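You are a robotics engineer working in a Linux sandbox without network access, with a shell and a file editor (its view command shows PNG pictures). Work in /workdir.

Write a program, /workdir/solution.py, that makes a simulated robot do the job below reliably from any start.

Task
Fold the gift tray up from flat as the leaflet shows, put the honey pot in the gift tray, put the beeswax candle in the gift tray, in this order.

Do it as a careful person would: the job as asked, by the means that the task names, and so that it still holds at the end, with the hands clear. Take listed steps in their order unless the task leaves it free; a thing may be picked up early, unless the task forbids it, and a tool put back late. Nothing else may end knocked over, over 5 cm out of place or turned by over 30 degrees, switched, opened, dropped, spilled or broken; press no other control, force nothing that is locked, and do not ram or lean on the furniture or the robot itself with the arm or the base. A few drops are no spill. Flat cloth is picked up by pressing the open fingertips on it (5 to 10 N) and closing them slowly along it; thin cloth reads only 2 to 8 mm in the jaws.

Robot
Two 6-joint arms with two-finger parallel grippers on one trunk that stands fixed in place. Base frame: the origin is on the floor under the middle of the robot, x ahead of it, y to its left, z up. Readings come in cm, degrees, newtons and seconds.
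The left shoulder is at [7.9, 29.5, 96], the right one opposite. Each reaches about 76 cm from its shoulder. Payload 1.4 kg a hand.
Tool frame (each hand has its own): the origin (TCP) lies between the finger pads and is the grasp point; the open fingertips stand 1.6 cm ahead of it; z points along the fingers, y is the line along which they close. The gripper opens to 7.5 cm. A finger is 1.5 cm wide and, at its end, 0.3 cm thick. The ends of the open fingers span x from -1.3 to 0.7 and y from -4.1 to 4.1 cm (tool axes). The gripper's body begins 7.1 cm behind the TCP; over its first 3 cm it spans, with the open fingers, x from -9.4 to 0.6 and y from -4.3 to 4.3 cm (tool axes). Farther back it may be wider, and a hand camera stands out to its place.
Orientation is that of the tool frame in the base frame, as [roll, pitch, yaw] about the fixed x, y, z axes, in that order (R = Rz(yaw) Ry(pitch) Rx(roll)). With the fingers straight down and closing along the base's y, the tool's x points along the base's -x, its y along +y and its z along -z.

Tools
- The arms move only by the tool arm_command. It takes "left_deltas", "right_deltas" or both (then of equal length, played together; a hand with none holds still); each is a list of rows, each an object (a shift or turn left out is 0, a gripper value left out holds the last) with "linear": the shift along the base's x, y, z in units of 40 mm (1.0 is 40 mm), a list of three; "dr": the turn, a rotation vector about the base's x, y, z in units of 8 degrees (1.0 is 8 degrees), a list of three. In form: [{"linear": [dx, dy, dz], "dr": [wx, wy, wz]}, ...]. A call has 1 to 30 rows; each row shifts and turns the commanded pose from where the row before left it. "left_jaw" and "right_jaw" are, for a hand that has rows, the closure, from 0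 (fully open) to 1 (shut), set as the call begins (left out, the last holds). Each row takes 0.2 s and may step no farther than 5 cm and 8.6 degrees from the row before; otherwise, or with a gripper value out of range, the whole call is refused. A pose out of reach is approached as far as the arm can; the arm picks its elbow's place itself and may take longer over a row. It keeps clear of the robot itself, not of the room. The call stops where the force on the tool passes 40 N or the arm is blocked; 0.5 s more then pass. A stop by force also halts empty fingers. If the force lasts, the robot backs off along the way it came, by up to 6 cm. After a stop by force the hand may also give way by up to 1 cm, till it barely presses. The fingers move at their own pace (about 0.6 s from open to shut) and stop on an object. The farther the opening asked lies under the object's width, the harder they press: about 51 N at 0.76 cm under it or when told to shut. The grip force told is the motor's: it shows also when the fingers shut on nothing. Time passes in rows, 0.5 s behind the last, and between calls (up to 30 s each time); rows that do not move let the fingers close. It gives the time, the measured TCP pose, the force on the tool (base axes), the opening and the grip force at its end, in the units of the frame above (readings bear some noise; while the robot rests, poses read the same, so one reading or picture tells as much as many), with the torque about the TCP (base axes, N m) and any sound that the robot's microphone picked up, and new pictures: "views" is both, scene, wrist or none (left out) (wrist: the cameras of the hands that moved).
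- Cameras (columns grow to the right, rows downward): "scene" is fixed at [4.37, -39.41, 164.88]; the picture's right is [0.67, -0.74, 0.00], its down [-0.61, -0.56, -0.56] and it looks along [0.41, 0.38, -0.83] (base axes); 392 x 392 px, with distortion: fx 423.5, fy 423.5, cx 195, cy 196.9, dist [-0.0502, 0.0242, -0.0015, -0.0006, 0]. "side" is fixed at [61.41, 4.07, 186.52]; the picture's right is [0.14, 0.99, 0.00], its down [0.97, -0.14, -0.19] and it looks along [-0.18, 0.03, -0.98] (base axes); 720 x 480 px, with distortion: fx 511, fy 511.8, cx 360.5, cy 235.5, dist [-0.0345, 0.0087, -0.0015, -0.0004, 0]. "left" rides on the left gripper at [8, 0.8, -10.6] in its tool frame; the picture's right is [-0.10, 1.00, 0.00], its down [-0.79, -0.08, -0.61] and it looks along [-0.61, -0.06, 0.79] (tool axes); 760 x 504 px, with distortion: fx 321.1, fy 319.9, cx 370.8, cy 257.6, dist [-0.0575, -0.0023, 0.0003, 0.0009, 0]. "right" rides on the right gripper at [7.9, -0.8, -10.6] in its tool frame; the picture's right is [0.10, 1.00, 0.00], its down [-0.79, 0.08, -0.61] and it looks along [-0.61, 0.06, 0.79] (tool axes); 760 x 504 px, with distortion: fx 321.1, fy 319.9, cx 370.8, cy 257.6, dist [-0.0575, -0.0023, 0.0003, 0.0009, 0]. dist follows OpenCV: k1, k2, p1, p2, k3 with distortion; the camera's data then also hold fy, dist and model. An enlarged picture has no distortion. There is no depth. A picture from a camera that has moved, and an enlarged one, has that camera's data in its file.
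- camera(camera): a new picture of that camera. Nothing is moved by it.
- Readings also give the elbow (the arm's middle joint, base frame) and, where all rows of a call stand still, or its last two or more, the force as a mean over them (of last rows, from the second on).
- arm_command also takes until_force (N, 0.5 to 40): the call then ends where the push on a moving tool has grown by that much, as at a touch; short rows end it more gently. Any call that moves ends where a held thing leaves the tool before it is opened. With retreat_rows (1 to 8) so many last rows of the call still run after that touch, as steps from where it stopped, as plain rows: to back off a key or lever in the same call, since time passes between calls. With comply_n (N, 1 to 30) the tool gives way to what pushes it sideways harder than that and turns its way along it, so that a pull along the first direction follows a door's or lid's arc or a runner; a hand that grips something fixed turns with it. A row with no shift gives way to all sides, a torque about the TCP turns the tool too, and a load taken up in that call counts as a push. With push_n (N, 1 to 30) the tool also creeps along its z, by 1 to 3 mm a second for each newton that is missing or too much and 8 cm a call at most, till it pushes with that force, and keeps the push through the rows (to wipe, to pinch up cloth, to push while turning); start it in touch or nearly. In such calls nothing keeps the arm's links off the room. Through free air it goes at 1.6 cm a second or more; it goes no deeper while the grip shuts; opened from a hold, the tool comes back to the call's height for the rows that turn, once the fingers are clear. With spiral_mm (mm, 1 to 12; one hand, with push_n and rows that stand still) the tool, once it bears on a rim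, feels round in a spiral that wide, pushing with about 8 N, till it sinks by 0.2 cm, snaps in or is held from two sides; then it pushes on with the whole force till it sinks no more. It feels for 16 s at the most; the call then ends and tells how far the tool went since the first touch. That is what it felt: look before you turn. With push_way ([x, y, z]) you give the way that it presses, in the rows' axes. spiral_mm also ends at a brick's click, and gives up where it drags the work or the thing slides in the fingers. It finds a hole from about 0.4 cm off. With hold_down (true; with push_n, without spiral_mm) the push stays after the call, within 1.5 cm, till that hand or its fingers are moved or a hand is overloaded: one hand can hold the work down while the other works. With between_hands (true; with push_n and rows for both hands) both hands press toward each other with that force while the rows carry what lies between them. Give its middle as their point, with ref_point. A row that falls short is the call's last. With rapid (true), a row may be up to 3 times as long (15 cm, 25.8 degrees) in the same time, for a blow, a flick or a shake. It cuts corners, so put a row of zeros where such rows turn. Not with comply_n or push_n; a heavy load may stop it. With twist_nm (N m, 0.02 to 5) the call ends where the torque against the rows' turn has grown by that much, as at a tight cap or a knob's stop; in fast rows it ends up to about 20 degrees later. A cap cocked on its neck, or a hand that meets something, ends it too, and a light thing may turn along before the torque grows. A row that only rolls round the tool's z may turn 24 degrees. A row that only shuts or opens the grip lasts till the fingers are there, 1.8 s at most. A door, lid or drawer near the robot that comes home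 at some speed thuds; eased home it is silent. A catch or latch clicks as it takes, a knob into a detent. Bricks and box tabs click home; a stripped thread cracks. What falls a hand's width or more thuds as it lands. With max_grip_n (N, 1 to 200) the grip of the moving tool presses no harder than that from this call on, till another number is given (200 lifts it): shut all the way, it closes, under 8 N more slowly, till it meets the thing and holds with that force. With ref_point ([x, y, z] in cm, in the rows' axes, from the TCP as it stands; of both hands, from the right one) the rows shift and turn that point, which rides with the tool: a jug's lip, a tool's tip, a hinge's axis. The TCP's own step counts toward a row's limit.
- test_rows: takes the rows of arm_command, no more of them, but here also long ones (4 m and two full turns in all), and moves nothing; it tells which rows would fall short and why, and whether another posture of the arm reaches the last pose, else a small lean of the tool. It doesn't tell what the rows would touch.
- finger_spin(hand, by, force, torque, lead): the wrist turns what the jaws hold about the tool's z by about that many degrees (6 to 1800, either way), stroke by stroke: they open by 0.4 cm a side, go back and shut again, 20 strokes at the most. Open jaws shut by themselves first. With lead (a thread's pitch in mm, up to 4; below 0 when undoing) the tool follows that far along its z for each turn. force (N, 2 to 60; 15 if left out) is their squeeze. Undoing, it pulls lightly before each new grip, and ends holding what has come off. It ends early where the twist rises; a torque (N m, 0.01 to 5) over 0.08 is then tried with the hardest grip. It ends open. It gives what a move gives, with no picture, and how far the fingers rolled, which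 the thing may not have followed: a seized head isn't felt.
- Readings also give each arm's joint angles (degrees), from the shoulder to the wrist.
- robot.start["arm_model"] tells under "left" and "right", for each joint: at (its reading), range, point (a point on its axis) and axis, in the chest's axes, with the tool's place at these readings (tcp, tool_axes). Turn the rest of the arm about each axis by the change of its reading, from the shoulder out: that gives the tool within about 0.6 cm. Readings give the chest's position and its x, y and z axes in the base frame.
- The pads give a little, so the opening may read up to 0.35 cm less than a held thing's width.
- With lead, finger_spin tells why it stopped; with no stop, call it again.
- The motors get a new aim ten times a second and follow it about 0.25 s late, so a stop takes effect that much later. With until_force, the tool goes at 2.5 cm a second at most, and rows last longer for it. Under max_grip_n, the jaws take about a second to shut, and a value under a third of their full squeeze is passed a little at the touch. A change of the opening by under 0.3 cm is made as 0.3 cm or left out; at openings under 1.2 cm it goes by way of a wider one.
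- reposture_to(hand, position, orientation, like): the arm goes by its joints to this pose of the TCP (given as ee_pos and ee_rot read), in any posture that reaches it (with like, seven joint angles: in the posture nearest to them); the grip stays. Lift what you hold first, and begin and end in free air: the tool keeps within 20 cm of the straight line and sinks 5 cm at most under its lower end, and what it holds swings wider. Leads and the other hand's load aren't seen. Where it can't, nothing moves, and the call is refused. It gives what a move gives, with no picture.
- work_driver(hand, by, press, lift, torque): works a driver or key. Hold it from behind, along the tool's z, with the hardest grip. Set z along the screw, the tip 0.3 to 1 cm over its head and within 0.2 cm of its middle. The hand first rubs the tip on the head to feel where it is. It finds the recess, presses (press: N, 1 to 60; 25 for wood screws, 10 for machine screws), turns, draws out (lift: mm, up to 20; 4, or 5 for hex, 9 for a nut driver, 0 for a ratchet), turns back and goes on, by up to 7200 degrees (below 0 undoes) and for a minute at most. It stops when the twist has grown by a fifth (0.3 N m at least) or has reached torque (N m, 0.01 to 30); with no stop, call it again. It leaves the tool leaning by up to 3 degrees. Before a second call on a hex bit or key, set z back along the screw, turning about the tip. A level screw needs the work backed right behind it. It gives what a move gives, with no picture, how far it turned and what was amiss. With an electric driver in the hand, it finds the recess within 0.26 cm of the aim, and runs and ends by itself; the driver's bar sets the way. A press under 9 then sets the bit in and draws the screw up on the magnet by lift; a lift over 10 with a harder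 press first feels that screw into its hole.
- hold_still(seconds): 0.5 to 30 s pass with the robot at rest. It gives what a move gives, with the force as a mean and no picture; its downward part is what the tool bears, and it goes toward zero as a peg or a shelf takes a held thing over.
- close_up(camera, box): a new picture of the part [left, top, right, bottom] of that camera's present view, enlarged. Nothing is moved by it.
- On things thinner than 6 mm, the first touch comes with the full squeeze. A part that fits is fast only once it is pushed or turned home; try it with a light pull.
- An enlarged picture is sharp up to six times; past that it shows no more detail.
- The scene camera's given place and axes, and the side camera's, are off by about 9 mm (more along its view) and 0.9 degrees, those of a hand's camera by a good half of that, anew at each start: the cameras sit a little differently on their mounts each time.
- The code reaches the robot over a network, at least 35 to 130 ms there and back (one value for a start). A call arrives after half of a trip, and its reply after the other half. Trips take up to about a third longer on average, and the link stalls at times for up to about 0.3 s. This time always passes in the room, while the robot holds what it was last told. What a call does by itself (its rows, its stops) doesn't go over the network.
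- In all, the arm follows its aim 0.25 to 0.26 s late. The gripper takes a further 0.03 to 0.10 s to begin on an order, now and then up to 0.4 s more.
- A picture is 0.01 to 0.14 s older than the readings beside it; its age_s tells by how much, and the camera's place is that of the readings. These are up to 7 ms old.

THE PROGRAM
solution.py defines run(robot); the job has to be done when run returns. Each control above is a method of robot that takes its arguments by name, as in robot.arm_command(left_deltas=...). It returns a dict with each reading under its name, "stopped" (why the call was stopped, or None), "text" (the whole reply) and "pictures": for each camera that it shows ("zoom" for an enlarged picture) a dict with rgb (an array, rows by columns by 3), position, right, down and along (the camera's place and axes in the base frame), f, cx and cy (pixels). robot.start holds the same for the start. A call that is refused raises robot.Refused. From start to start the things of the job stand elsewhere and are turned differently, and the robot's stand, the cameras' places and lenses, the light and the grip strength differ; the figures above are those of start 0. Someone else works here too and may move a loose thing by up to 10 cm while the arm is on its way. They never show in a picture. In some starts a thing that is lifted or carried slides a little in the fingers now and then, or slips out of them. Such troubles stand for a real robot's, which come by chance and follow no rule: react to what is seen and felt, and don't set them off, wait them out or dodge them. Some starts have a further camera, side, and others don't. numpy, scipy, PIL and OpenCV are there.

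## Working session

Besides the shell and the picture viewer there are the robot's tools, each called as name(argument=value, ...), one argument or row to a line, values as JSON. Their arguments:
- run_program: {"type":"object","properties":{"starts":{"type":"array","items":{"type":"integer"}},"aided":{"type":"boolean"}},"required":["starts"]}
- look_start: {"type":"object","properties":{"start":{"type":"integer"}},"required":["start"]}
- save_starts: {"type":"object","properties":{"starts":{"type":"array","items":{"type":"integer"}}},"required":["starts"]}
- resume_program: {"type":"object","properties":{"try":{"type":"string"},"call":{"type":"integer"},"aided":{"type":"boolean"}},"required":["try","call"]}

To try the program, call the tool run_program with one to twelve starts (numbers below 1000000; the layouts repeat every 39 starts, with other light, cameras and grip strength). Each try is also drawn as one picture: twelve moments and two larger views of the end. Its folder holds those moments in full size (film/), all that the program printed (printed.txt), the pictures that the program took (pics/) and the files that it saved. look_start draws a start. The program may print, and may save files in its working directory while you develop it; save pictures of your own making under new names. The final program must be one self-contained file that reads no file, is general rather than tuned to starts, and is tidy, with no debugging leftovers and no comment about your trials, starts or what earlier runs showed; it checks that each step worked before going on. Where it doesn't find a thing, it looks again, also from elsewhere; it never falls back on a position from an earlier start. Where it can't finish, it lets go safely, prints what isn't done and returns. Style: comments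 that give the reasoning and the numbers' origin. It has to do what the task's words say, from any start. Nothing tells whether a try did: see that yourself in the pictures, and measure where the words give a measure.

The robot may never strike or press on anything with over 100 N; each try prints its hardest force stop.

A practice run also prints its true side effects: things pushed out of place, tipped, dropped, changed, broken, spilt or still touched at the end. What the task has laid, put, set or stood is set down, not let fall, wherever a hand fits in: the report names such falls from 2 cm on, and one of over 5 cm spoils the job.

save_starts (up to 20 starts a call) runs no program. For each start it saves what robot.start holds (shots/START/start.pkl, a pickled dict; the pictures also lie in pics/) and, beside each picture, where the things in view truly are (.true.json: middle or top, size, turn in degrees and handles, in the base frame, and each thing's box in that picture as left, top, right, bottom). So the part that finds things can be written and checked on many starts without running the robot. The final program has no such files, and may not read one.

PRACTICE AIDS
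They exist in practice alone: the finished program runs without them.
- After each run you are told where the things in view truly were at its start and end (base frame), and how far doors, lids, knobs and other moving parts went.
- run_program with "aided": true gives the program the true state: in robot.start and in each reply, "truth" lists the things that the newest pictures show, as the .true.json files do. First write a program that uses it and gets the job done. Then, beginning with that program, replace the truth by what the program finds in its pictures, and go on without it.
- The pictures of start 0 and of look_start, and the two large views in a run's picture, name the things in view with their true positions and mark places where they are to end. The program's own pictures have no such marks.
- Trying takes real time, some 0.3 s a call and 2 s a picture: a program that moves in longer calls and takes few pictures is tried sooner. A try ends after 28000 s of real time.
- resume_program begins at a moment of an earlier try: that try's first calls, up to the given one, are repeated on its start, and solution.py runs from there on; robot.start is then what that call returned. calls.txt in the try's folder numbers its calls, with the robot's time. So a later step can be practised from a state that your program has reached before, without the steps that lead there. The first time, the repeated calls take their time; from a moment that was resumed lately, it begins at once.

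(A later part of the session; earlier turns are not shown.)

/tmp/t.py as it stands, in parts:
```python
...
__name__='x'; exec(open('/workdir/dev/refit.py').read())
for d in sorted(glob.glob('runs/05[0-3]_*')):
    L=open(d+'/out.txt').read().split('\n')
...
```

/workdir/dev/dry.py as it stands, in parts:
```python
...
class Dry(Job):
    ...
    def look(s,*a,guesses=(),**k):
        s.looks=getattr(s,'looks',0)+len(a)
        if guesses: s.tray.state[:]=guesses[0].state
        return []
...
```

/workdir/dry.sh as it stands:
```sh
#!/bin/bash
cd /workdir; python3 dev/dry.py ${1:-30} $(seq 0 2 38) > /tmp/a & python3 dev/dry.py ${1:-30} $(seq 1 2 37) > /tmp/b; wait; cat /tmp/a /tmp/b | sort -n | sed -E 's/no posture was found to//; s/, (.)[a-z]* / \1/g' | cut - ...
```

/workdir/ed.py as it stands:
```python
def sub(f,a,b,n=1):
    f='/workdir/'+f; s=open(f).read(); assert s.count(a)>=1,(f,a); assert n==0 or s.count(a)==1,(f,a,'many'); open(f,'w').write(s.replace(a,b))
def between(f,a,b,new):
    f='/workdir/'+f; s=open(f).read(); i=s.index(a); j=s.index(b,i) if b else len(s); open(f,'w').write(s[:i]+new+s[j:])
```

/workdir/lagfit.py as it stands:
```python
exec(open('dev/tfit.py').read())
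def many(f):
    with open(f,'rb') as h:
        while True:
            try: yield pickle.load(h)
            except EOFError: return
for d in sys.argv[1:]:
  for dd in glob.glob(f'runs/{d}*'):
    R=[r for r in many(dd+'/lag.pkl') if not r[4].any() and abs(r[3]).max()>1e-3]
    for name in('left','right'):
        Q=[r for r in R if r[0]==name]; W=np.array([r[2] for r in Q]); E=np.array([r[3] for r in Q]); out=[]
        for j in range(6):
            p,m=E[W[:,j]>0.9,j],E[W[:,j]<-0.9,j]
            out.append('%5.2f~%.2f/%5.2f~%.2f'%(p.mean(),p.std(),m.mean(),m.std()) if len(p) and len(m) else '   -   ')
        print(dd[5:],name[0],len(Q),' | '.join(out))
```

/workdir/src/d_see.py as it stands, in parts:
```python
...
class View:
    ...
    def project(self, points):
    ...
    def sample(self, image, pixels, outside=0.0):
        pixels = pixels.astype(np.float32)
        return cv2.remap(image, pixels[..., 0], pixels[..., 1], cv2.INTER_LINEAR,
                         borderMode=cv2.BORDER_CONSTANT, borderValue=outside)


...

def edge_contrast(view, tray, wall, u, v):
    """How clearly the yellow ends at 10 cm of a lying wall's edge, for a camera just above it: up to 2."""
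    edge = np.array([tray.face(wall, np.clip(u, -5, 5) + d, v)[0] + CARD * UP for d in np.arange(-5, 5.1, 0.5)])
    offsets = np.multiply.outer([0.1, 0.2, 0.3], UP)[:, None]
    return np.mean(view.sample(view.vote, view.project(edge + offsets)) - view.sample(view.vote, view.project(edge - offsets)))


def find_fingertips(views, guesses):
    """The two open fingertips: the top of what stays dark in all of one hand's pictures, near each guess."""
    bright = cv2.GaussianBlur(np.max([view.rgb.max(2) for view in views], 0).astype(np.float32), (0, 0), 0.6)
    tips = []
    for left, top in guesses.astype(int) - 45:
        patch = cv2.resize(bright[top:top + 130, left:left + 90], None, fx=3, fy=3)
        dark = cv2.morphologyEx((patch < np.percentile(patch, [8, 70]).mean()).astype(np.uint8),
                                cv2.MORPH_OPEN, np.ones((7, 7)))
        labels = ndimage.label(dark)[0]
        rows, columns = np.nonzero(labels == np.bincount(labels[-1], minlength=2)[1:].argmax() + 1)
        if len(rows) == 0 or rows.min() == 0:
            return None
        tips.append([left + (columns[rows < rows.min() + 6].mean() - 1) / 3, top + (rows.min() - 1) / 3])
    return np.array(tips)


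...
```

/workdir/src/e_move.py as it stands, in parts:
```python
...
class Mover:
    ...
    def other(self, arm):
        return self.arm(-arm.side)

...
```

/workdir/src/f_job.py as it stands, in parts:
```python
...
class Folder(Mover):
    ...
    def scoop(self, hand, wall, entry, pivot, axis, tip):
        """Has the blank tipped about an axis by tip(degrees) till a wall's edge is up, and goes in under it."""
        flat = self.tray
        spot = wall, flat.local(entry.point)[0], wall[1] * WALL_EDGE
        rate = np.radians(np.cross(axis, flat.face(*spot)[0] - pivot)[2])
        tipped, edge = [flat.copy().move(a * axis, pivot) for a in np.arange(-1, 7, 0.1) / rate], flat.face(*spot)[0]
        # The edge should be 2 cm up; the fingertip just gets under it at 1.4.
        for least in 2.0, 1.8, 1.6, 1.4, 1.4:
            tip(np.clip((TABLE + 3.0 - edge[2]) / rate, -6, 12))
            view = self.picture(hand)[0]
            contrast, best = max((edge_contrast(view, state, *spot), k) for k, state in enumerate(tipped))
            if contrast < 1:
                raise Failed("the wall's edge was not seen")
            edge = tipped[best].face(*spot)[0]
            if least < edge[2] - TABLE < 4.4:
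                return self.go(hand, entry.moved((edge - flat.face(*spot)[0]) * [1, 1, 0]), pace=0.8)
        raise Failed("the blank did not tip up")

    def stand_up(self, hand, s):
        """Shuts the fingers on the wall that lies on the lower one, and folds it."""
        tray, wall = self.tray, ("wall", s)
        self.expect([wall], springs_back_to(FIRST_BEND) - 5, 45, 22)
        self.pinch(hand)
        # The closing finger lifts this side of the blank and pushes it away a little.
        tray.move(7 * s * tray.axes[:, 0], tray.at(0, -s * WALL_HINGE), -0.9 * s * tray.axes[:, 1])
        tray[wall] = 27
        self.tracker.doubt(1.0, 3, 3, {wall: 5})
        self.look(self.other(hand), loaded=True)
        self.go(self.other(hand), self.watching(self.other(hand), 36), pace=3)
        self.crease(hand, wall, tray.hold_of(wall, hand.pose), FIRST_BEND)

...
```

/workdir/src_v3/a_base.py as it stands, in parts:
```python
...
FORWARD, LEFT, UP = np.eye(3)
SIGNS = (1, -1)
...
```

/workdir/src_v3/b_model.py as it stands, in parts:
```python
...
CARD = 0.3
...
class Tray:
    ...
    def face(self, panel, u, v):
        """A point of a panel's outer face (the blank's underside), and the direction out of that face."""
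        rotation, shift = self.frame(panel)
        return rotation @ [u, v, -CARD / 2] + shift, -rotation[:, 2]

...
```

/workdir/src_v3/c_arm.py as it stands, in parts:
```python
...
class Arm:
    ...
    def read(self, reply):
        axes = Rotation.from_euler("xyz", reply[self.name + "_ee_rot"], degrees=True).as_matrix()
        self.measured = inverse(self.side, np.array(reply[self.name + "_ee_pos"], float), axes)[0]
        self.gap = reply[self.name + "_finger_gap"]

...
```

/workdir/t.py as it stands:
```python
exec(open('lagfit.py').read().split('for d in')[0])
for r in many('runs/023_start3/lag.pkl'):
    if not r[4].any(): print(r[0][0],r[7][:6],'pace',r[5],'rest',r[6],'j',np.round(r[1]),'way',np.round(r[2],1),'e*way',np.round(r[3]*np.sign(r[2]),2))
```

```bash
cd /workdir && sed -i "s#glob.glob('runs/05\[0-3\]_\*')#[x[:-8] for x in glob.glob('runs/05[0-3]_*/out.txt')]#" /tmp/t.py && python3 /tmp/t.py | cut -c1-130
```

```text
050_start0 40 contrast 0.72 second 0.05 h 3.9 angle 7.0 true 10 fit ok 76/100 m1 (36.6,3.0,1.1) l-11,0 y0.2 W55/2 E1/3/2/0 O1/1/
050_start16 130 contrast 0.72 second 0.05 h 3.8 angle 8.8 true 11 fit ok 71/108 m1 (30.0,-2.6,1.3) l-11,0 y-1.5 W53/1 E2/2/2/2 O1/
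050_start19 76 contrast 0.93 second 0.05 h 3.8 angle 9.0 true 9 fit ok 81/117 m3 (29.8,-1.5,1.3) l-8,0 y-0.3 W50/1 E1/0/2/2 O-1/
050_start2 85 contrast 0.83 second 0.05 h 3.8 angle 8.9 true 10 fit ok 90/128 m1 (29.6,-2.0,1.2) l-11,0 y-1.3 W52/0 E1/1/1/2 O0/
052_start0 27 contrast 0.06 second 0.05 h 1.4 angle -143.8 true 12 fit ok 96/116 m6 (36.3,3.9,1.9) l1,-11 y-1.7 W1/2 E2/3/1/2 O0/0
052_start0 44 contrast 0.68 second 0.37 h 4.9 angle -10.2 true 10 fit ok 59/98 m1 (37.2,2.6,1.1) l-11,0 y-0.8 W53/1 E4/4/0/0 O0/0/
052_start16 33 contrast 0.02 second 0.01 h -0.4 angle -653.2 true 5 fit BAD 0/7 m10 (31.4,0.3,2.1) l0,-9 y5.9 E1/2/1/-1 O0/0/0/2/0
052_start16 41 contrast 0.04 second 0.00 h 0.1 angle -3.0 true 5 fit BAD 1/10 m4 (31.3,0.3,2.1) l0,-9 y5.7 E1/2/1/0 O0/0/1/2/0/0 
052_start16 49 contrast 0.05 second 0.03 h -0.6 angle -645.2 true 1 fit BAD 0/13 m9 (31.3,0.2,2.1) l0,-9 y5.3 E1/1/1/0 O0/0/1/1/0/
052_start16 57 contrast 0.04 second 0.03 h -0.3 angle -287.5 true None fit BAD 0/6 m5 (31.3,0.3,2.1) l0,-9 y5.3 E2/1/1/-1 O1/0/1/2
052_start16 65 contrast 0.04 second 0.03 h -0.4 angle -338.1 true 1 fit BAD 0/14 m14 (31.2,0.2,2.1) l0,-9 y5.1 W1/0 E1/1/1/0 O1/0/
052_start16 73 contrast 0.05 second 0.02 h -0.2 angle -1366.8 true None fit BAD 1/8 m7 (31.3,0.2,2.1) l0,-9 y4.9 W1/0 E2/1/1/0 O1/
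052_start23 33 contrast 0.06 second 0.06 h 0.8 angle -31.1 true 5 fit ok 46/47 m2 (30.1,-0.2,1.7) l0,-5 y-1.7 W-1/1 E1/0/1/1 O0/0/
052_start23 35 contrast 0.07 second 0.05 h -0.8 angle -22.6 true 5 fit ok 45/45 m2 (30.1,-0.2,1.7) l0,-5 y-1.7 W-1/0 E2/0/2/1 O0/0
052_start23 43 contrast 0.22 second 0.05 h -0.1 angle 5.2 true 10 fit ok 37/42 m1 (30.1,0.1,2.5) l2,-10 y-1.9 W1/1 E1/1/1/0 O0/0/1
052_start23 56 contrast 0.31 second 0.04 h 3.7 angle 10.7 true 9 fit ok 64/97 m0 (30.6,-0.4,0.9) l-10,1 y-2.2 W54/0 E3/2/1/-1 O0/
052_start25 29 contrast 0.03 second 0.00 h -1.2 angle -273.1 true None fit BAD 0/3 m4 (31.1,0.1,2.0) l0,-9 y1.8 W1/0 E1/0/1/0 O0/0
052_start25 39 contrast 0.14 second 0.05 h 1.3 angle -74.5 true None fit ok 55/58 m8 (30.7,0.5,0.4) y1.5 W1/0 E1/1/1/1 O0/0/1/0/-1
052_start25 41 contrast 0.05 second 0.05 h -0.7 angle -43.8 true 7 fit ok 51/52 m0 (30.6,0.5,2.0) l0,-7 y1.7 W1/0 E2/1/2/1 O0/0/1/
052_start25 56 contrast 0.81 second 0.05 h 3.8 angle 8.7 true 10 fit ok 100/133 m1 (30.8,-0.8,1.2) l-10,0 y0.5 W54/1 E3/0/1/1 O1/
052_start26 63 contrast 0.00 second 0.00 h -0.9 angle 38.1 true 14 fit BAD 0/11 m3 (30.7,0.1,1.9) l0,-9 y-2.1 W1/0 E0/1/1/0 O0/0/1
052_start26 71 contrast 0.08 second 0.00 h -0.2 angle 6.6 true 11 fit BAD 0/16 m6 (30.5,-0.0,2.0) l0,-9 y-2.9 W1/0 E1/2/1/-1 O0/0/
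052_start26 87 contrast 0.76 second 0.05 h 3.7 angle 10.7 true 9 fit ok 77/105 m1 (30.7,-0.8,1.1) l-10,0 y-2.4 W53/0 E2/1/2/2 O0/
052_start5 31 contrast 0.07 second 0.04 h 1.8 angle -53.9 true 1 fit ok 42/55 m8 (30.3,0.7,0.9) l-2,0 y-4.4 W-1/-1 E1/0/0/2 O0/0/
052_start5 33 contrast 0.05 second 0.05 h 0.6 angle 16.3 true 10 fit ok 41/49 m1 (29.8,0.4,2.8) l1,-10 y-4.4 W0/-1 E2/0/1/1 O-1/1
052_start5 47 contrast 0.05 second 0.04 h 0.5 angle -21.8 true None fit BAD 9/30 m18 (31.0,-0.1,2.3) l0,-9 y-2.8 W1/0 E1/0/0/1 O0/
052_start5 55 contrast 0.05 second 0.05 h -0.8 angle 36.7 true None fit ok 52/71 m11 (31.0,0.3,0.4) y-2.7 W-1/-2 E1/1/0/2 O0/0/1/3
052_start5 57 contrast 0.05 second 0.05 h 0.1 angle 18.0 true None fit ok 57/73 m11 (30.7,0.3,0.4) y-2.8 W-1/-2 E2/-1/1/2 O-1/1/2/
052_start5 59 contrast 0.07 second 0.05 h -0.8 angle -59.4 true None fit ok 59/75 m11 (30.7,0.3,0.5) l-1,0 y-2.7 W-1/-2 E2/-2/1/2 
052_start5 61 contrast 0.05 second 0.05 h 0.9 angle 37.2 true None fit ok 56/70 m10 (30.6,0.3,0.6) y-2.8 W-1/-3 E1/-2/0/2 O-2/1/3/
052_start5 63 contrast 0.06 second 0.05 h 1.3 angle 55.8 true None fit ok 58/74 m10 (30.7,0.3,0.6) l-1,0 y-2.7 W-2/-3 E1/-2/0/2 O-
052_start5 65 contrast 0.06 second 0.05 h 1.3 angle 55.7 true None fit ok 51/69 m10 (30.8,0.3,0.7) l-1,0 y-2.7 W-3/-4 E1/-1/0/2 O-
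052_start5 71 contrast 0.05 second 0.03 h 0.7 angle -30.5 true None fit BAD 10/47 m13 (30.9,-0.2,1.9) l0,-8 y-3.3 W1/-1 E1/1/0/1 O
052_start5 75 contrast 0.05 second 0.03 h -0.4 angle -16.0 true None fit BAD 0/44 m13 (30.4,0.2,2.0) l0,-7 y-2.7 W0/-1 E2/1/1/1 O-
052_start5 79 contrast 0.05 second 0.05 h -0.3 angle -13.9 true None fit ok 34/40 m6 (30.4,0.6,0.8) l-3,0 y-3.0 W-2/-2 E2/1/1/1 O-
052_start5 81 contrast 0.05 second 0.05 h 1.4 angle 61.3 true None fit ok 35/41 m6 (30.3,0.6,0.8) l-3,0 y-2.9 W-3/-3 E1/1/1/1 O-1/
052_start5 83 contrast 0.05 second 0.05 h -1.0 angle -21.3 true None fit ok 36/42 m6 (30.3,0.6,0.9) l-3,0 y-2.9 W-3/-3 E1/1/1/1 O-
052_start5 85 contrast 0.05 second 0.05 h 2.1 angle 54.7 true None fit ok 36/42 m6 (30.2,0.6,1.0) l-3,0 y-2.9 W-4/-3 E1/1/1/1 O-2/
052_start5 91 contrast 0.05 second 0.04 h 0.8 angle -23.0 true None fit BAD 9/23 m18 (30.8,-0.2,2.3) l0,-10 y-3.6 E1/0/0/0 O0/0/2/
052_start5 99 contrast 0.05 second 0.04 h 0.7 angle -31.9 true None fit BAD 10/32 m18 (30.7,-0.2,2.3) l0,-10 y-3.7 W1/0 E1/0/0/1 O
053_start0 27 contrast 1.29 second 0.19 h 4.2 angle 15.2 true 13 fit ok 76/113 m4 (36.5,3.4,2.0) l-1,-12 y-2.4 W1/-1 E2/3/1/0 O1/
053_start0 51 contrast 0.84 second 0.53 h 0.3 angle 0.7 true 10 fit BAD 67/122 m1 (36.9,2.8,1.0) l-10,1 y-2.9 W53/1 E2/3/2/0 O0/
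053_start14 27 contrast 1.69 second 0.12 h 3.9 angle 18.1 true 18 fit BAD 62/116 m5 (31.5,0.4,1.9) l0,-12 y-0.7 W1/1 E2/2/0/0 O1/0
053_start14 50 contrast 1.58 second 0.62 h 2.9 angle 9.6 true 10 fit BAD 55/101 m1 (31.7,-0.6,1.0) l-10,0 y0.6 W53/1 E2/2/1/1 O0/
053_start16 33 contrast 1.62 second 0.19 h 3.6 angle 11.6 true 11 fit BAD 43/92 m1 (31.6,0.1,2.2) l0,-10 y5.3 E1/1/2/1 O0/0/1/1/-1
053_start16 58 contrast 1.71 second 0.32 h 3.7 angle 13.8 true 14 fit BAD 58/124 m3 (30.9,-0.4,2.3) l0,-11 y2.9 E1/1/1/0 O0/0/1/1/
053_start16 82 contrast 1.60 second 0.42 h 2.6 angle 9.6 true 10 fit ok 88/146 m1 (31.0,-0.5,2.1) l0,-10 y3.1 W-1/0 E2/1/1/-1 O0/
053_start16 106 contrast 0.73 second 0.65 h -0.0 angle -0.3 true 11 fit BAD 94/171 m1 (31.2,-1.3,1.0) l-10,0 y1.1 W53/1 E1/1/1/0 O
053_start16 130 contrast 0.85 second 0.73 h 3.3 angle 8.3 true 8 fit ok 79/128 m1 (30.6,-0.6,0.7) l-8,0 y-1.3 W51/9 E2/2/2/0 O-1/
053_start26 33 contrast 1.24 second 0.60 h 3.0 angle 8.9 true 8 fit BAD 0/65 m524 (30.8,0.1,2.0) l0,-9 y178.0 W0/1 E0/0/1/0 O1/-
053_start26 55 contrast 0.63 second 0.59 h 0.2 angle 0.3 true 11 fit BAD 86/157 m1 (30.8,-0.7,1.0) l-10,0 y177.5 W1/54 E0/2/1/2 O
053_start26 79 contrast 0.84 second 0.50 h 1.2 angle 1.4 true 8 fit BAD 86/159 m1 (30.8,0.2,0.8) l-8,0 y177.7 W8/54 E0/2/0/-1 O0
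053_start26 104 contrast 0.97 second 0.38 h 1.0 angle -0.0 true 7 fit ok 99/161 m1 (30.9,1.4,0.7) l-7,0 y177.4 W10/53 E-1/1/1/-1 O
053_start26 126 contrast 0.76 second 0.68 h 0.2 angle -2.8 true 7 fit ok 69/118 m1 (31.0,2.1,0.8) l-7,0 y178.0 W10/51 E-1/0/0/1 O0
053_start26 148 contrast 0.80 second 0.68 h 0.2 angle -2.8 true 7 fit ok 66/120 m1 (30.7,2.5,0.8) l-7,1 y177.1 W10/51 E0/0/0/2 O0/
053_start26 172 contrast 0.81 second 0.76 h 0.2 angle -2.8 true 7 fit ok 73/120 m1 (30.7,3.0,0.8) l-6,1 y178.2 W9/52 E0/1/-1/3 O0/
053_start29 27 contrast 1.36 second 0.20 h 4.8 angle 17.9 true 16 fit BAD 56/106 m6 (42.9,0.4,1.7) l0,-11 y-1.1 E1/2/1/0 O0/0/1/3/
053_start29 42 contrast 1.53 second 0.42 h 1.5 angle 4.5 true 10 fit ok 69/122 m7 (42.7,0.8,1.7) l-1,-9 y-1.7 W1/-2 E2/1/4/2 O1/0
053_start29 65 contrast 0.86 second 0.60 h 0.6 angle 1.7 true 10 fit ok 85/148 m1 (43.1,0.6,1.0) l-10,0 y-2.2 W52/0 E2/2/1/0 O-1/
053_start5 33 contrast 1.74 second 0.26 h 0.2 angle 0.3 true None fit BAD 12/138 m5 (30.2,-0.3,1.9) l0,-8 y-5.6 W1/0 E1/0/0/1 O0/0
053_start5 44 contrast 1.83 second 0.06 h 4.2 angle 9.6 true 11 fit ok 60/83 m2 (29.8,-0.1,2.9) l0,-9 y-5.6 E2/0/1/1 O0/1/2/1/0/
053_start5 65 contrast 0.89 second 0.86 h 0.1 angle -0.0 true 10 fit ok 70/117 m2 (30.3,-1.2,0.9) l-10,2 y-6.9 W51/-1 E2/2/2/1 O0
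```

```bash
cd /workdir && cat > /tmp/t2.py <<'EOF'
from PIL import Image
import glob,numpy as np
L=[('053_start16',82),('053_start16',106),('053_start0',51),('053_start26',55),('053_start14',50),('053_start5',65)]
ims=[np.array(Image.open(f'runs/{d}/f{n:03d}.png').convert('RGB')) for d,n in L]
Image.fromarray(np.vstack([np.hstack(ims[i:i+2]) for i in range(0,6,2)])).save('v.png')
EOF
python3 /tmp/t2.py
```

```text
(no output)
```

View /workdir/v.png

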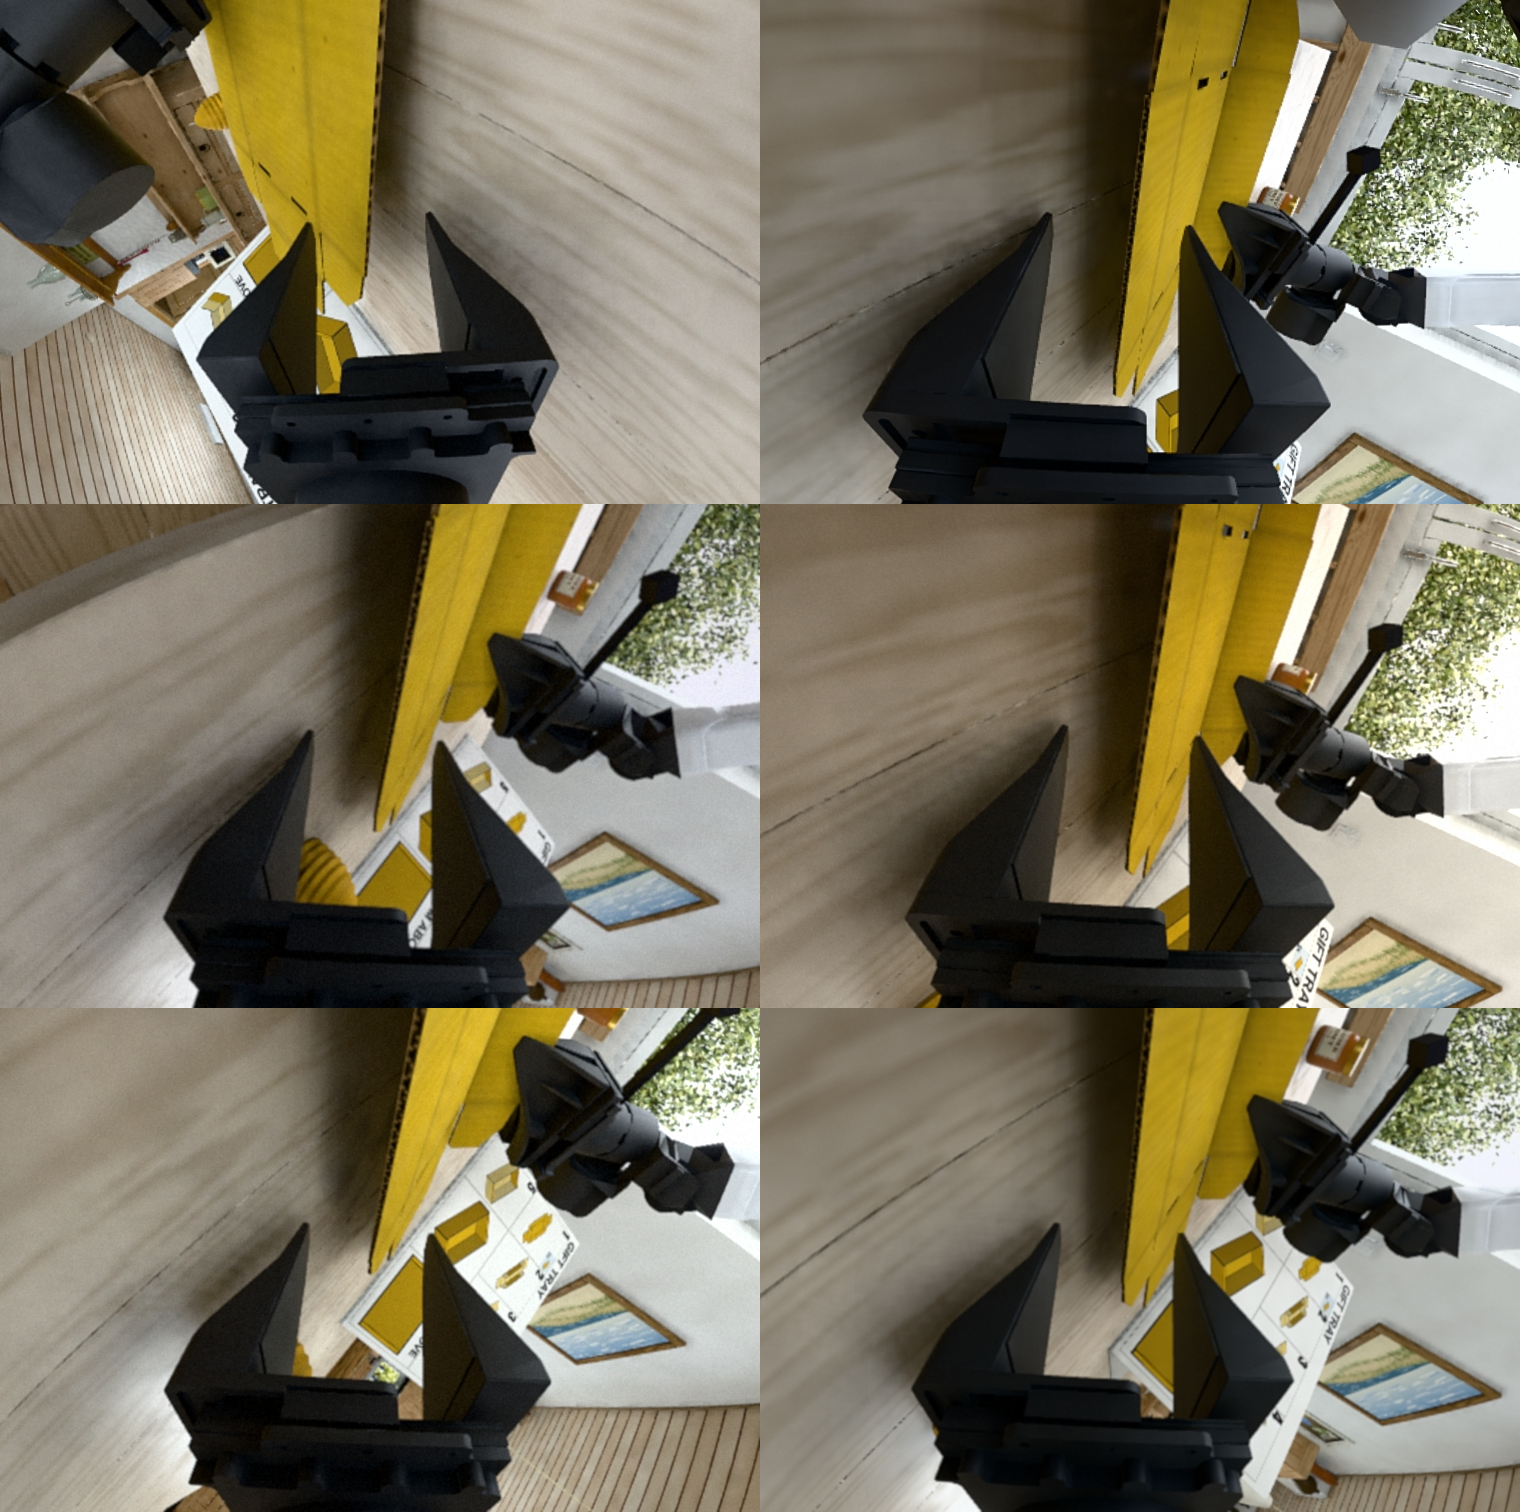

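```bash
cd /workdir && cat > /tmp/e.py <<'EOF'
exec(open('/workdir/ed.py').read())
between('src/d_see.py','def edge_contrast(','def find_fingertips','''def edge_contrast(view, tray, wall, u, v):
    """By what part the yellow fades across 10 cm of a lying wall's edge, for a camera just above it."""
    edge = np.array([tray.face(wall, np.clip(u, -5, 5) + d, v)[0] + CARD * UP for d in np.arange(-5, 5.1, 0.5)])
    offsets = np.multiply.outer([0.1, 0.2, 0.3], UP)[:, None]
    # The shadow under the edge has the card's hue, but not its strength.
    strength = view.rgb[..., 1].astype(np.float32) - view.rgb[..., 2]
    over, under = (view.sample(strength, view.project(edge + way * offsets)).mean() for way in SIGNS)
    return (over - under) / (over + 30)


''')
EOF
python3 /tmp/e.py; sed -i "s#runs/05\[0-3\]_#runs/053_#" /tmp/t.py; python3 /tmp/t.py | cut -c1-130
```

```text
053_start0 27 contrast 0.54 second 0.05 h 4.3 angle 15.6 true 13 fit ok 76/113 m4 (36.5,3.4,2.0) l-1,-12 y-2.4 W1/-1 E2/3/1/0 O1/
053_start0 51 contrast 0.57 second 0.06 h 3.0 angle 9.9 true 10 fit BAD 67/122 m1 (36.9,2.8,1.0) l-10,1 y-2.9 W53/1 E2/3/2/0 O0/
053_start14 27 contrast 0.57 second 0.05 h 4.0 angle 18.6 true 18 fit BAD 62/116 m5 (31.5,0.4,1.9) l0,-12 y-0.7 W1/1 E2/2/0/0 O1/0
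053_start14 50 contrast 0.61 second 0.41 h 3.0 angle 9.9 true 10 fit BAD 55/101 m1 (31.7,-0.6,1.0) l-10,0 y0.6 W53/1 E2/2/1/1 O0/
053_start16 33 contrast 0.65 second 0.03 h 3.7 angle 12.0 true 11 fit BAD 43/92 m1 (31.6,0.1,2.2) l0,-10 y5.3 E1/1/2/1 O0/0/1/1/-1
053_start16 58 contrast 0.60 second 0.03 h 3.8 angle 14.2 true 14 fit BAD 58/124 m3 (30.9,-0.4,2.3) l0,-11 y2.9 E1/1/1/0 O0/0/1/1/
053_start16 82 contrast 0.57 second 0.06 h 2.6 angle 9.6 true 10 fit ok 88/146 m1 (31.0,-0.5,2.1) l0,-10 y3.1 W-1/0 E2/1/1/-1 O0/
053_start16 106 contrast 0.63 second 0.07 h 3.1 angle 10.6 true 11 fit BAD 94/171 m1 (31.2,-1.3,1.0) l-10,0 y1.1 W53/1 E1/1/1/0 O0
053_start16 130 contrast 0.63 second 0.06 h 3.4 angle 8.6 true 8 fit ok 79/128 m1 (30.6,-0.6,0.7) l-8,0 y-1.3 W51/9 E2/2/2/0 O-1/
053_start26 33 contrast 0.55 second 0.06 h 3.1 angle 9.2 true 8 fit BAD 0/65 m524 (30.8,0.1,2.0) l0,-9 y178.0 W0/1 E0/0/1/0 O1/-
053_start26 55 contrast 0.58 second 0.03 h 3.2 angle 10.6 true 11 fit BAD 86/157 m1 (30.8,-0.7,1.0) l-10,0 y177.5 W1/54 E0/2/1/2 O
053_start26 79 contrast 0.57 second 0.05 h 3.3 angle 8.6 true 8 fit BAD 86/159 m1 (30.8,0.2,0.8) l-8,0 y177.7 W8/54 E0/2/0/-1 O0
053_start26 104 contrast 0.57 second 0.05 h 3.3 angle 8.3 true 7 fit ok 99/161 m1 (30.9,1.4,0.7) l-7,0 y177.4 W10/53 E-1/1/1/-1 O
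053_start26 126 contrast 0.56 second 0.03 h 3.2 angle 7.6 true 7 fit ok 69/118 m1 (31.0,2.1,0.8) l-7,0 y178.0 W10/51 E-1/0/0/1 O0
053_start26 148 contrast 0.56 second 0.04 h 3.2 angle 7.6 true 7 fit ok 66/120 m1 (30.7,2.5,0.8) l-7,1 y177.1 W10/51 E0/0/0/2 O0/
053_start26 172 contrast 0.57 second 0.04 h 3.1 angle 7.2 true 7 fit ok 73/120 m1 (30.7,3.0,0.8) l-6,1 y178.2 W9/52 E0/1/-1/3 O0/
053_start29 27 contrast 0.42 second 0.15 h 4.9 angle 18.3 true 16 fit BAD 56/106 m6 (42.9,0.4,1.7) l0,-11 y-1.1 E1/2/1/0 O0/0/1/3/
053_start29 42 contrast 0.55 second 0.03 h 1.7 angle 5.2 true 10 fit ok 69/122 m7 (42.7,0.8,1.7) l-1,-9 y-1.7 W1/-2 E2/1/4/2 O1/0
053_start29 65 contrast 0.57 second 0.04 h 3.1 angle 10.7 true 10 fit ok 85/148 m1 (43.1,0.6,1.0) l-10,0 y-2.2 W52/0 E2/2/1/0 O-1/
053_start5 33 contrast 0.60 second 0.06 h 0.2 angle 0.3 true None fit BAD 12/138 m5 (30.2,-0.3,1.9) l0,-8 y-5.6 W1/0 E1/0/0/1 O0/0
053_start5 44 contrast 0.56 second 0.04 h 4.3 angle 9.8 true 11 fit ok 60/83 m2 (29.8,-0.1,2.9) l0,-9 y-5.6 E2/0/1/1 O0/1/2/1/0/
053_start5 65 contrast 0.57 second 0.07 h 2.9 angle 9.6 true 10 fit ok 70/117 m2 (30.3,-1.2,0.9) l-10,2 y-6.9 W51/-1 E2/2/2/1 O0
```

```bash
cd /workdir && cat > /tmp/e.py <<'EOF'
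exec(open('/workdir/ed.py').read())
sub('src/f_job.py','            if contrast < 1:\n','            # The edge gives 0.4 to 0.65, anything else in view under 0.15.\n            if contrast < 0.25:\n')
sub('src/f_job.py','''        self.look(self.other(hand), loaded=True)
''','''        # The wall is in the fingers, so the look only refines where its crease is.
        with contextlib.suppress(Failed):
            self.look(self.other(hand), loaded=True)
''')
EOF
python3 /tmp/e.py; (./dry.sh 60 > /tmp/dry.txt 2>&1 &) ; ./sum.sh 053 29 | cut -c1-200; python3 mk.py 45 053_start29 7
```

```text
## 053_start29
0@0 survey  (53.2,8.2) y-62.1
1@14 slide  (47.9,2.2) y-21.6
2@28 slide  (43.2,0.4) y-1.4
3@46 first_wall   W63/1 | W64/1
4@71 second_wall -1  W62/64 | W63/64
5@98 turn_across  (41.5,1.0) y44.0 W61/62 | W62/63
6@111 turn_across  (41.3,0.1) y89.0 W59/61 | W61/63
7@124 set_wall 1  W84/61 E-6/3/0/0 | W84/63 E-6/-6/0/0
8@147 set_wall -1  W84/85 E-5/-5/-14/-13 | W84/86 E-6/-6/-12/-12
9@170 fold_ear 1 1  E84/-5/-14/-13 | E86/-6/-12/-12
10@188 fold_ear 1 -1  E84/-5/84/-13 | E86/-6/85/-12
11@206 fold_ear -1 1  E84/85/84/-14 | E86/86/85/-12
12@224 fold_ear -1 -1  E84/84/84/82 | E86/86/84/85
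13@242 raise_end 1  E84/85/84/82 O32/2/2/-1/1/2 | E85/86/84/85 O32/1/1/0/0/0
14@256 raise_end -1  E84/86/84/82 O31/2/2/31/1/2 | E85/85/84/84 O32/1/1/32/1/1
15@270 roll_end 1 (41.6,-0.7) y90.2 W81/82 O51/63/40/31/1/1 | W81/84 O51/41/69/31/1/1
16@314 roll_end 1 [stopped=stopped in row 15 (left hand): the force on the too] **a move ended early (stopped in row 15 (left hand): the force on the tool passed its limit at 40 N (the readings are fr
17@353 roll_end 1 (41.6,-0.7) y90.0 W68/83 O96/90/90/28/1/0 | W68/86 O14/46/64/28/1/1
18@397 set_wall 1  W86/81 E-3/-13/83/82 | W85/86 E79/70/84/84
19@420 fold_ear 1 1 **no posture was found to fold an ear fold_ear:1514 pin:1455 choose:1859 choose:996**  E0/-13/82/82 | E79/70/84/84
20@429 fold_ear 1 1 **no posture was found to fold an ear fold_ear:1514 pin:1455 choose:1859 choose:996**  E1/-13/82/82 | E79/70/84/84
21@438 fold_ear 1 1 **no posture was found to fold an ear fold_ear:1514 pin:1455 choose:1859 choose:996**  E1/-12/83/82 | E79/70/84/84
22@447 fold_ear 1 1 **no posture was found to fold an ear fold_ear:1514 pin:1455 choose:1859 choose:996**  E1/-11/83/82 | E79/70/84/84
23@456 fold_ear 1 1 **no posture was found to fold an ear fold_ear:1514 pin:1455 choose:1859 choose:996**  E1/-11/82/82 | E79/70/84/84
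 <run_path>.Failed: fold_ear did not succeed
resume 053_start29 call 124
```

resume_program(
  try="053_start29",
  call=124,
  aided=true,
)

```text
start 29: the program ran to its end; ended at 779 s after 316 calls; force stops 0; side effects: none; picture: runs/058_start29/film.png
truly, at the start (base frame, cm): gift tray middle [52.3, 7.9, 74.1], turned -62.0 degrees; honey pot middle [54.6, 38.7, 77.2], turned -115.0 degrees; gift tray inside top [52.7, 8.1, 74.3], turned -62.0 degrees; beeswax candle middle [59.5, -22.4, 76.7], turned -92.0 degrees; gift tray left inner wall middle [44.3, 23.4, 74.1], turned to -0.0 degrees (shut 90.0, open 0.0); gift tray left wall top middle [45.6, 20.8, 74.1], turned to -0.0 degrees (shut 90.0, open 0.0)
truly, at the end (base frame, cm): gift tray middle [38.3, 0.5, 74.1], turned 102.0 degrees; honey pot middle [37.6, 3.9, 77.5], turned 145.0 degrees; gift tray inside top [37.9, 0.5, 74.3], turned 102.0 degrees; beeswax candle middle [39.3, -3.3, 77.0], turned -11.0 degrees; gift tray right wall top middle [36.6, 8.9, 79.5], turned to 87.7 degrees (shut 90.0, open 0.0); gift tray left wall top middle [40.0, -7.8, 79.5], turned to 87.4 degrees (shut 90.0, open 0.0); gift tray right outer wall middle [36.5, 9.2, 76.8], turned to 89.5 degrees (shut 90.0, open 0.0); gift tray right inner wall middle [36.6, 8.5, 76.9], turned to 91.6 degrees (shut 90.0, open 0.0); gift tray left back ear middle [36.9, -8.4, 76.6], turned to 89.5 degrees (shut 90.0, open 0.0); gift tray right front ear middle [39.7, 9.5, 76.7], turned to 89.5 degrees (shut 90.0, open 0.0); gift tray left outer wall middle [40.0, -8.1, 76.8], turned to 89.5 degrees (shut 90.0, open 0.0); gift tray left inner wall middle [39.9, -7.4, 76.9], turned to 91.8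 degrees (shut 90.0, open 0.0); gift tray right back ear middle [33.5, 8.3, 76.6], turned to 89.5 degrees (shut 90.0, open 0.0); gift tray left front ear middle [43.1, -7.1, 76.7], turned to 89.5 degrees (shut 90.0, open 0.0); gift tray back wall middle [32.7, -0.6, 76.8], turned to 90.3 degrees (shut 90.0, open 0.0); gift tray front wall middle [43.8, 1.7, 76.8], turned to 89.5 degrees (shut 90.0, open 0.0)
truly, parts that move: gift tray left inner wall turns from 90 (shut) to 0 (open) degrees: -0 at the start, -0 to 112.8 on the way, 91.8 at the end; gift tray left wall top turns from 90 (shut) to 0 (open) degrees: -0 at the start, -0 to 99.8 on the way, 87.4 at the end; gift tray left outer wall turns from 90 (shut) to 0 (open) degrees: 0 at the start, -4.8 to 90.5 on the way, 89.5 at the end; gift tray left front ear turns from 90 (shut) to 0 (open) degrees: -0 at the start, -77.8 to 155.2 on the way, 89.5 at the end; gift tray left back ear turns from 90 (shut) to 0 (open) degrees: 0 at the start, -60.6 to 156.6 on the way, 89.5 at the end; gift tray front wall turns from 90 (shut) to 0 (open) degrees: -0 at the start, -0 to 160.7 on the way, 89.5 at the end; gift tray right front ear turns from 90 (shut) to 0 (open) degrees: -0 at the start, -77.8 to 155.1 on the way, 89.5 at the end; gift tray back wall turns from 90 (shut) to 0 (open) degrees: -0 at the start, -0 to 155.9 on the way, 90.3 at the end
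set_wall: a move ended early (stopped in row 17 (left hand): the arm was blocked; the commanded pose is now the measured one)
fold_ear: the fingers missed the card
finished after 21 steps
```

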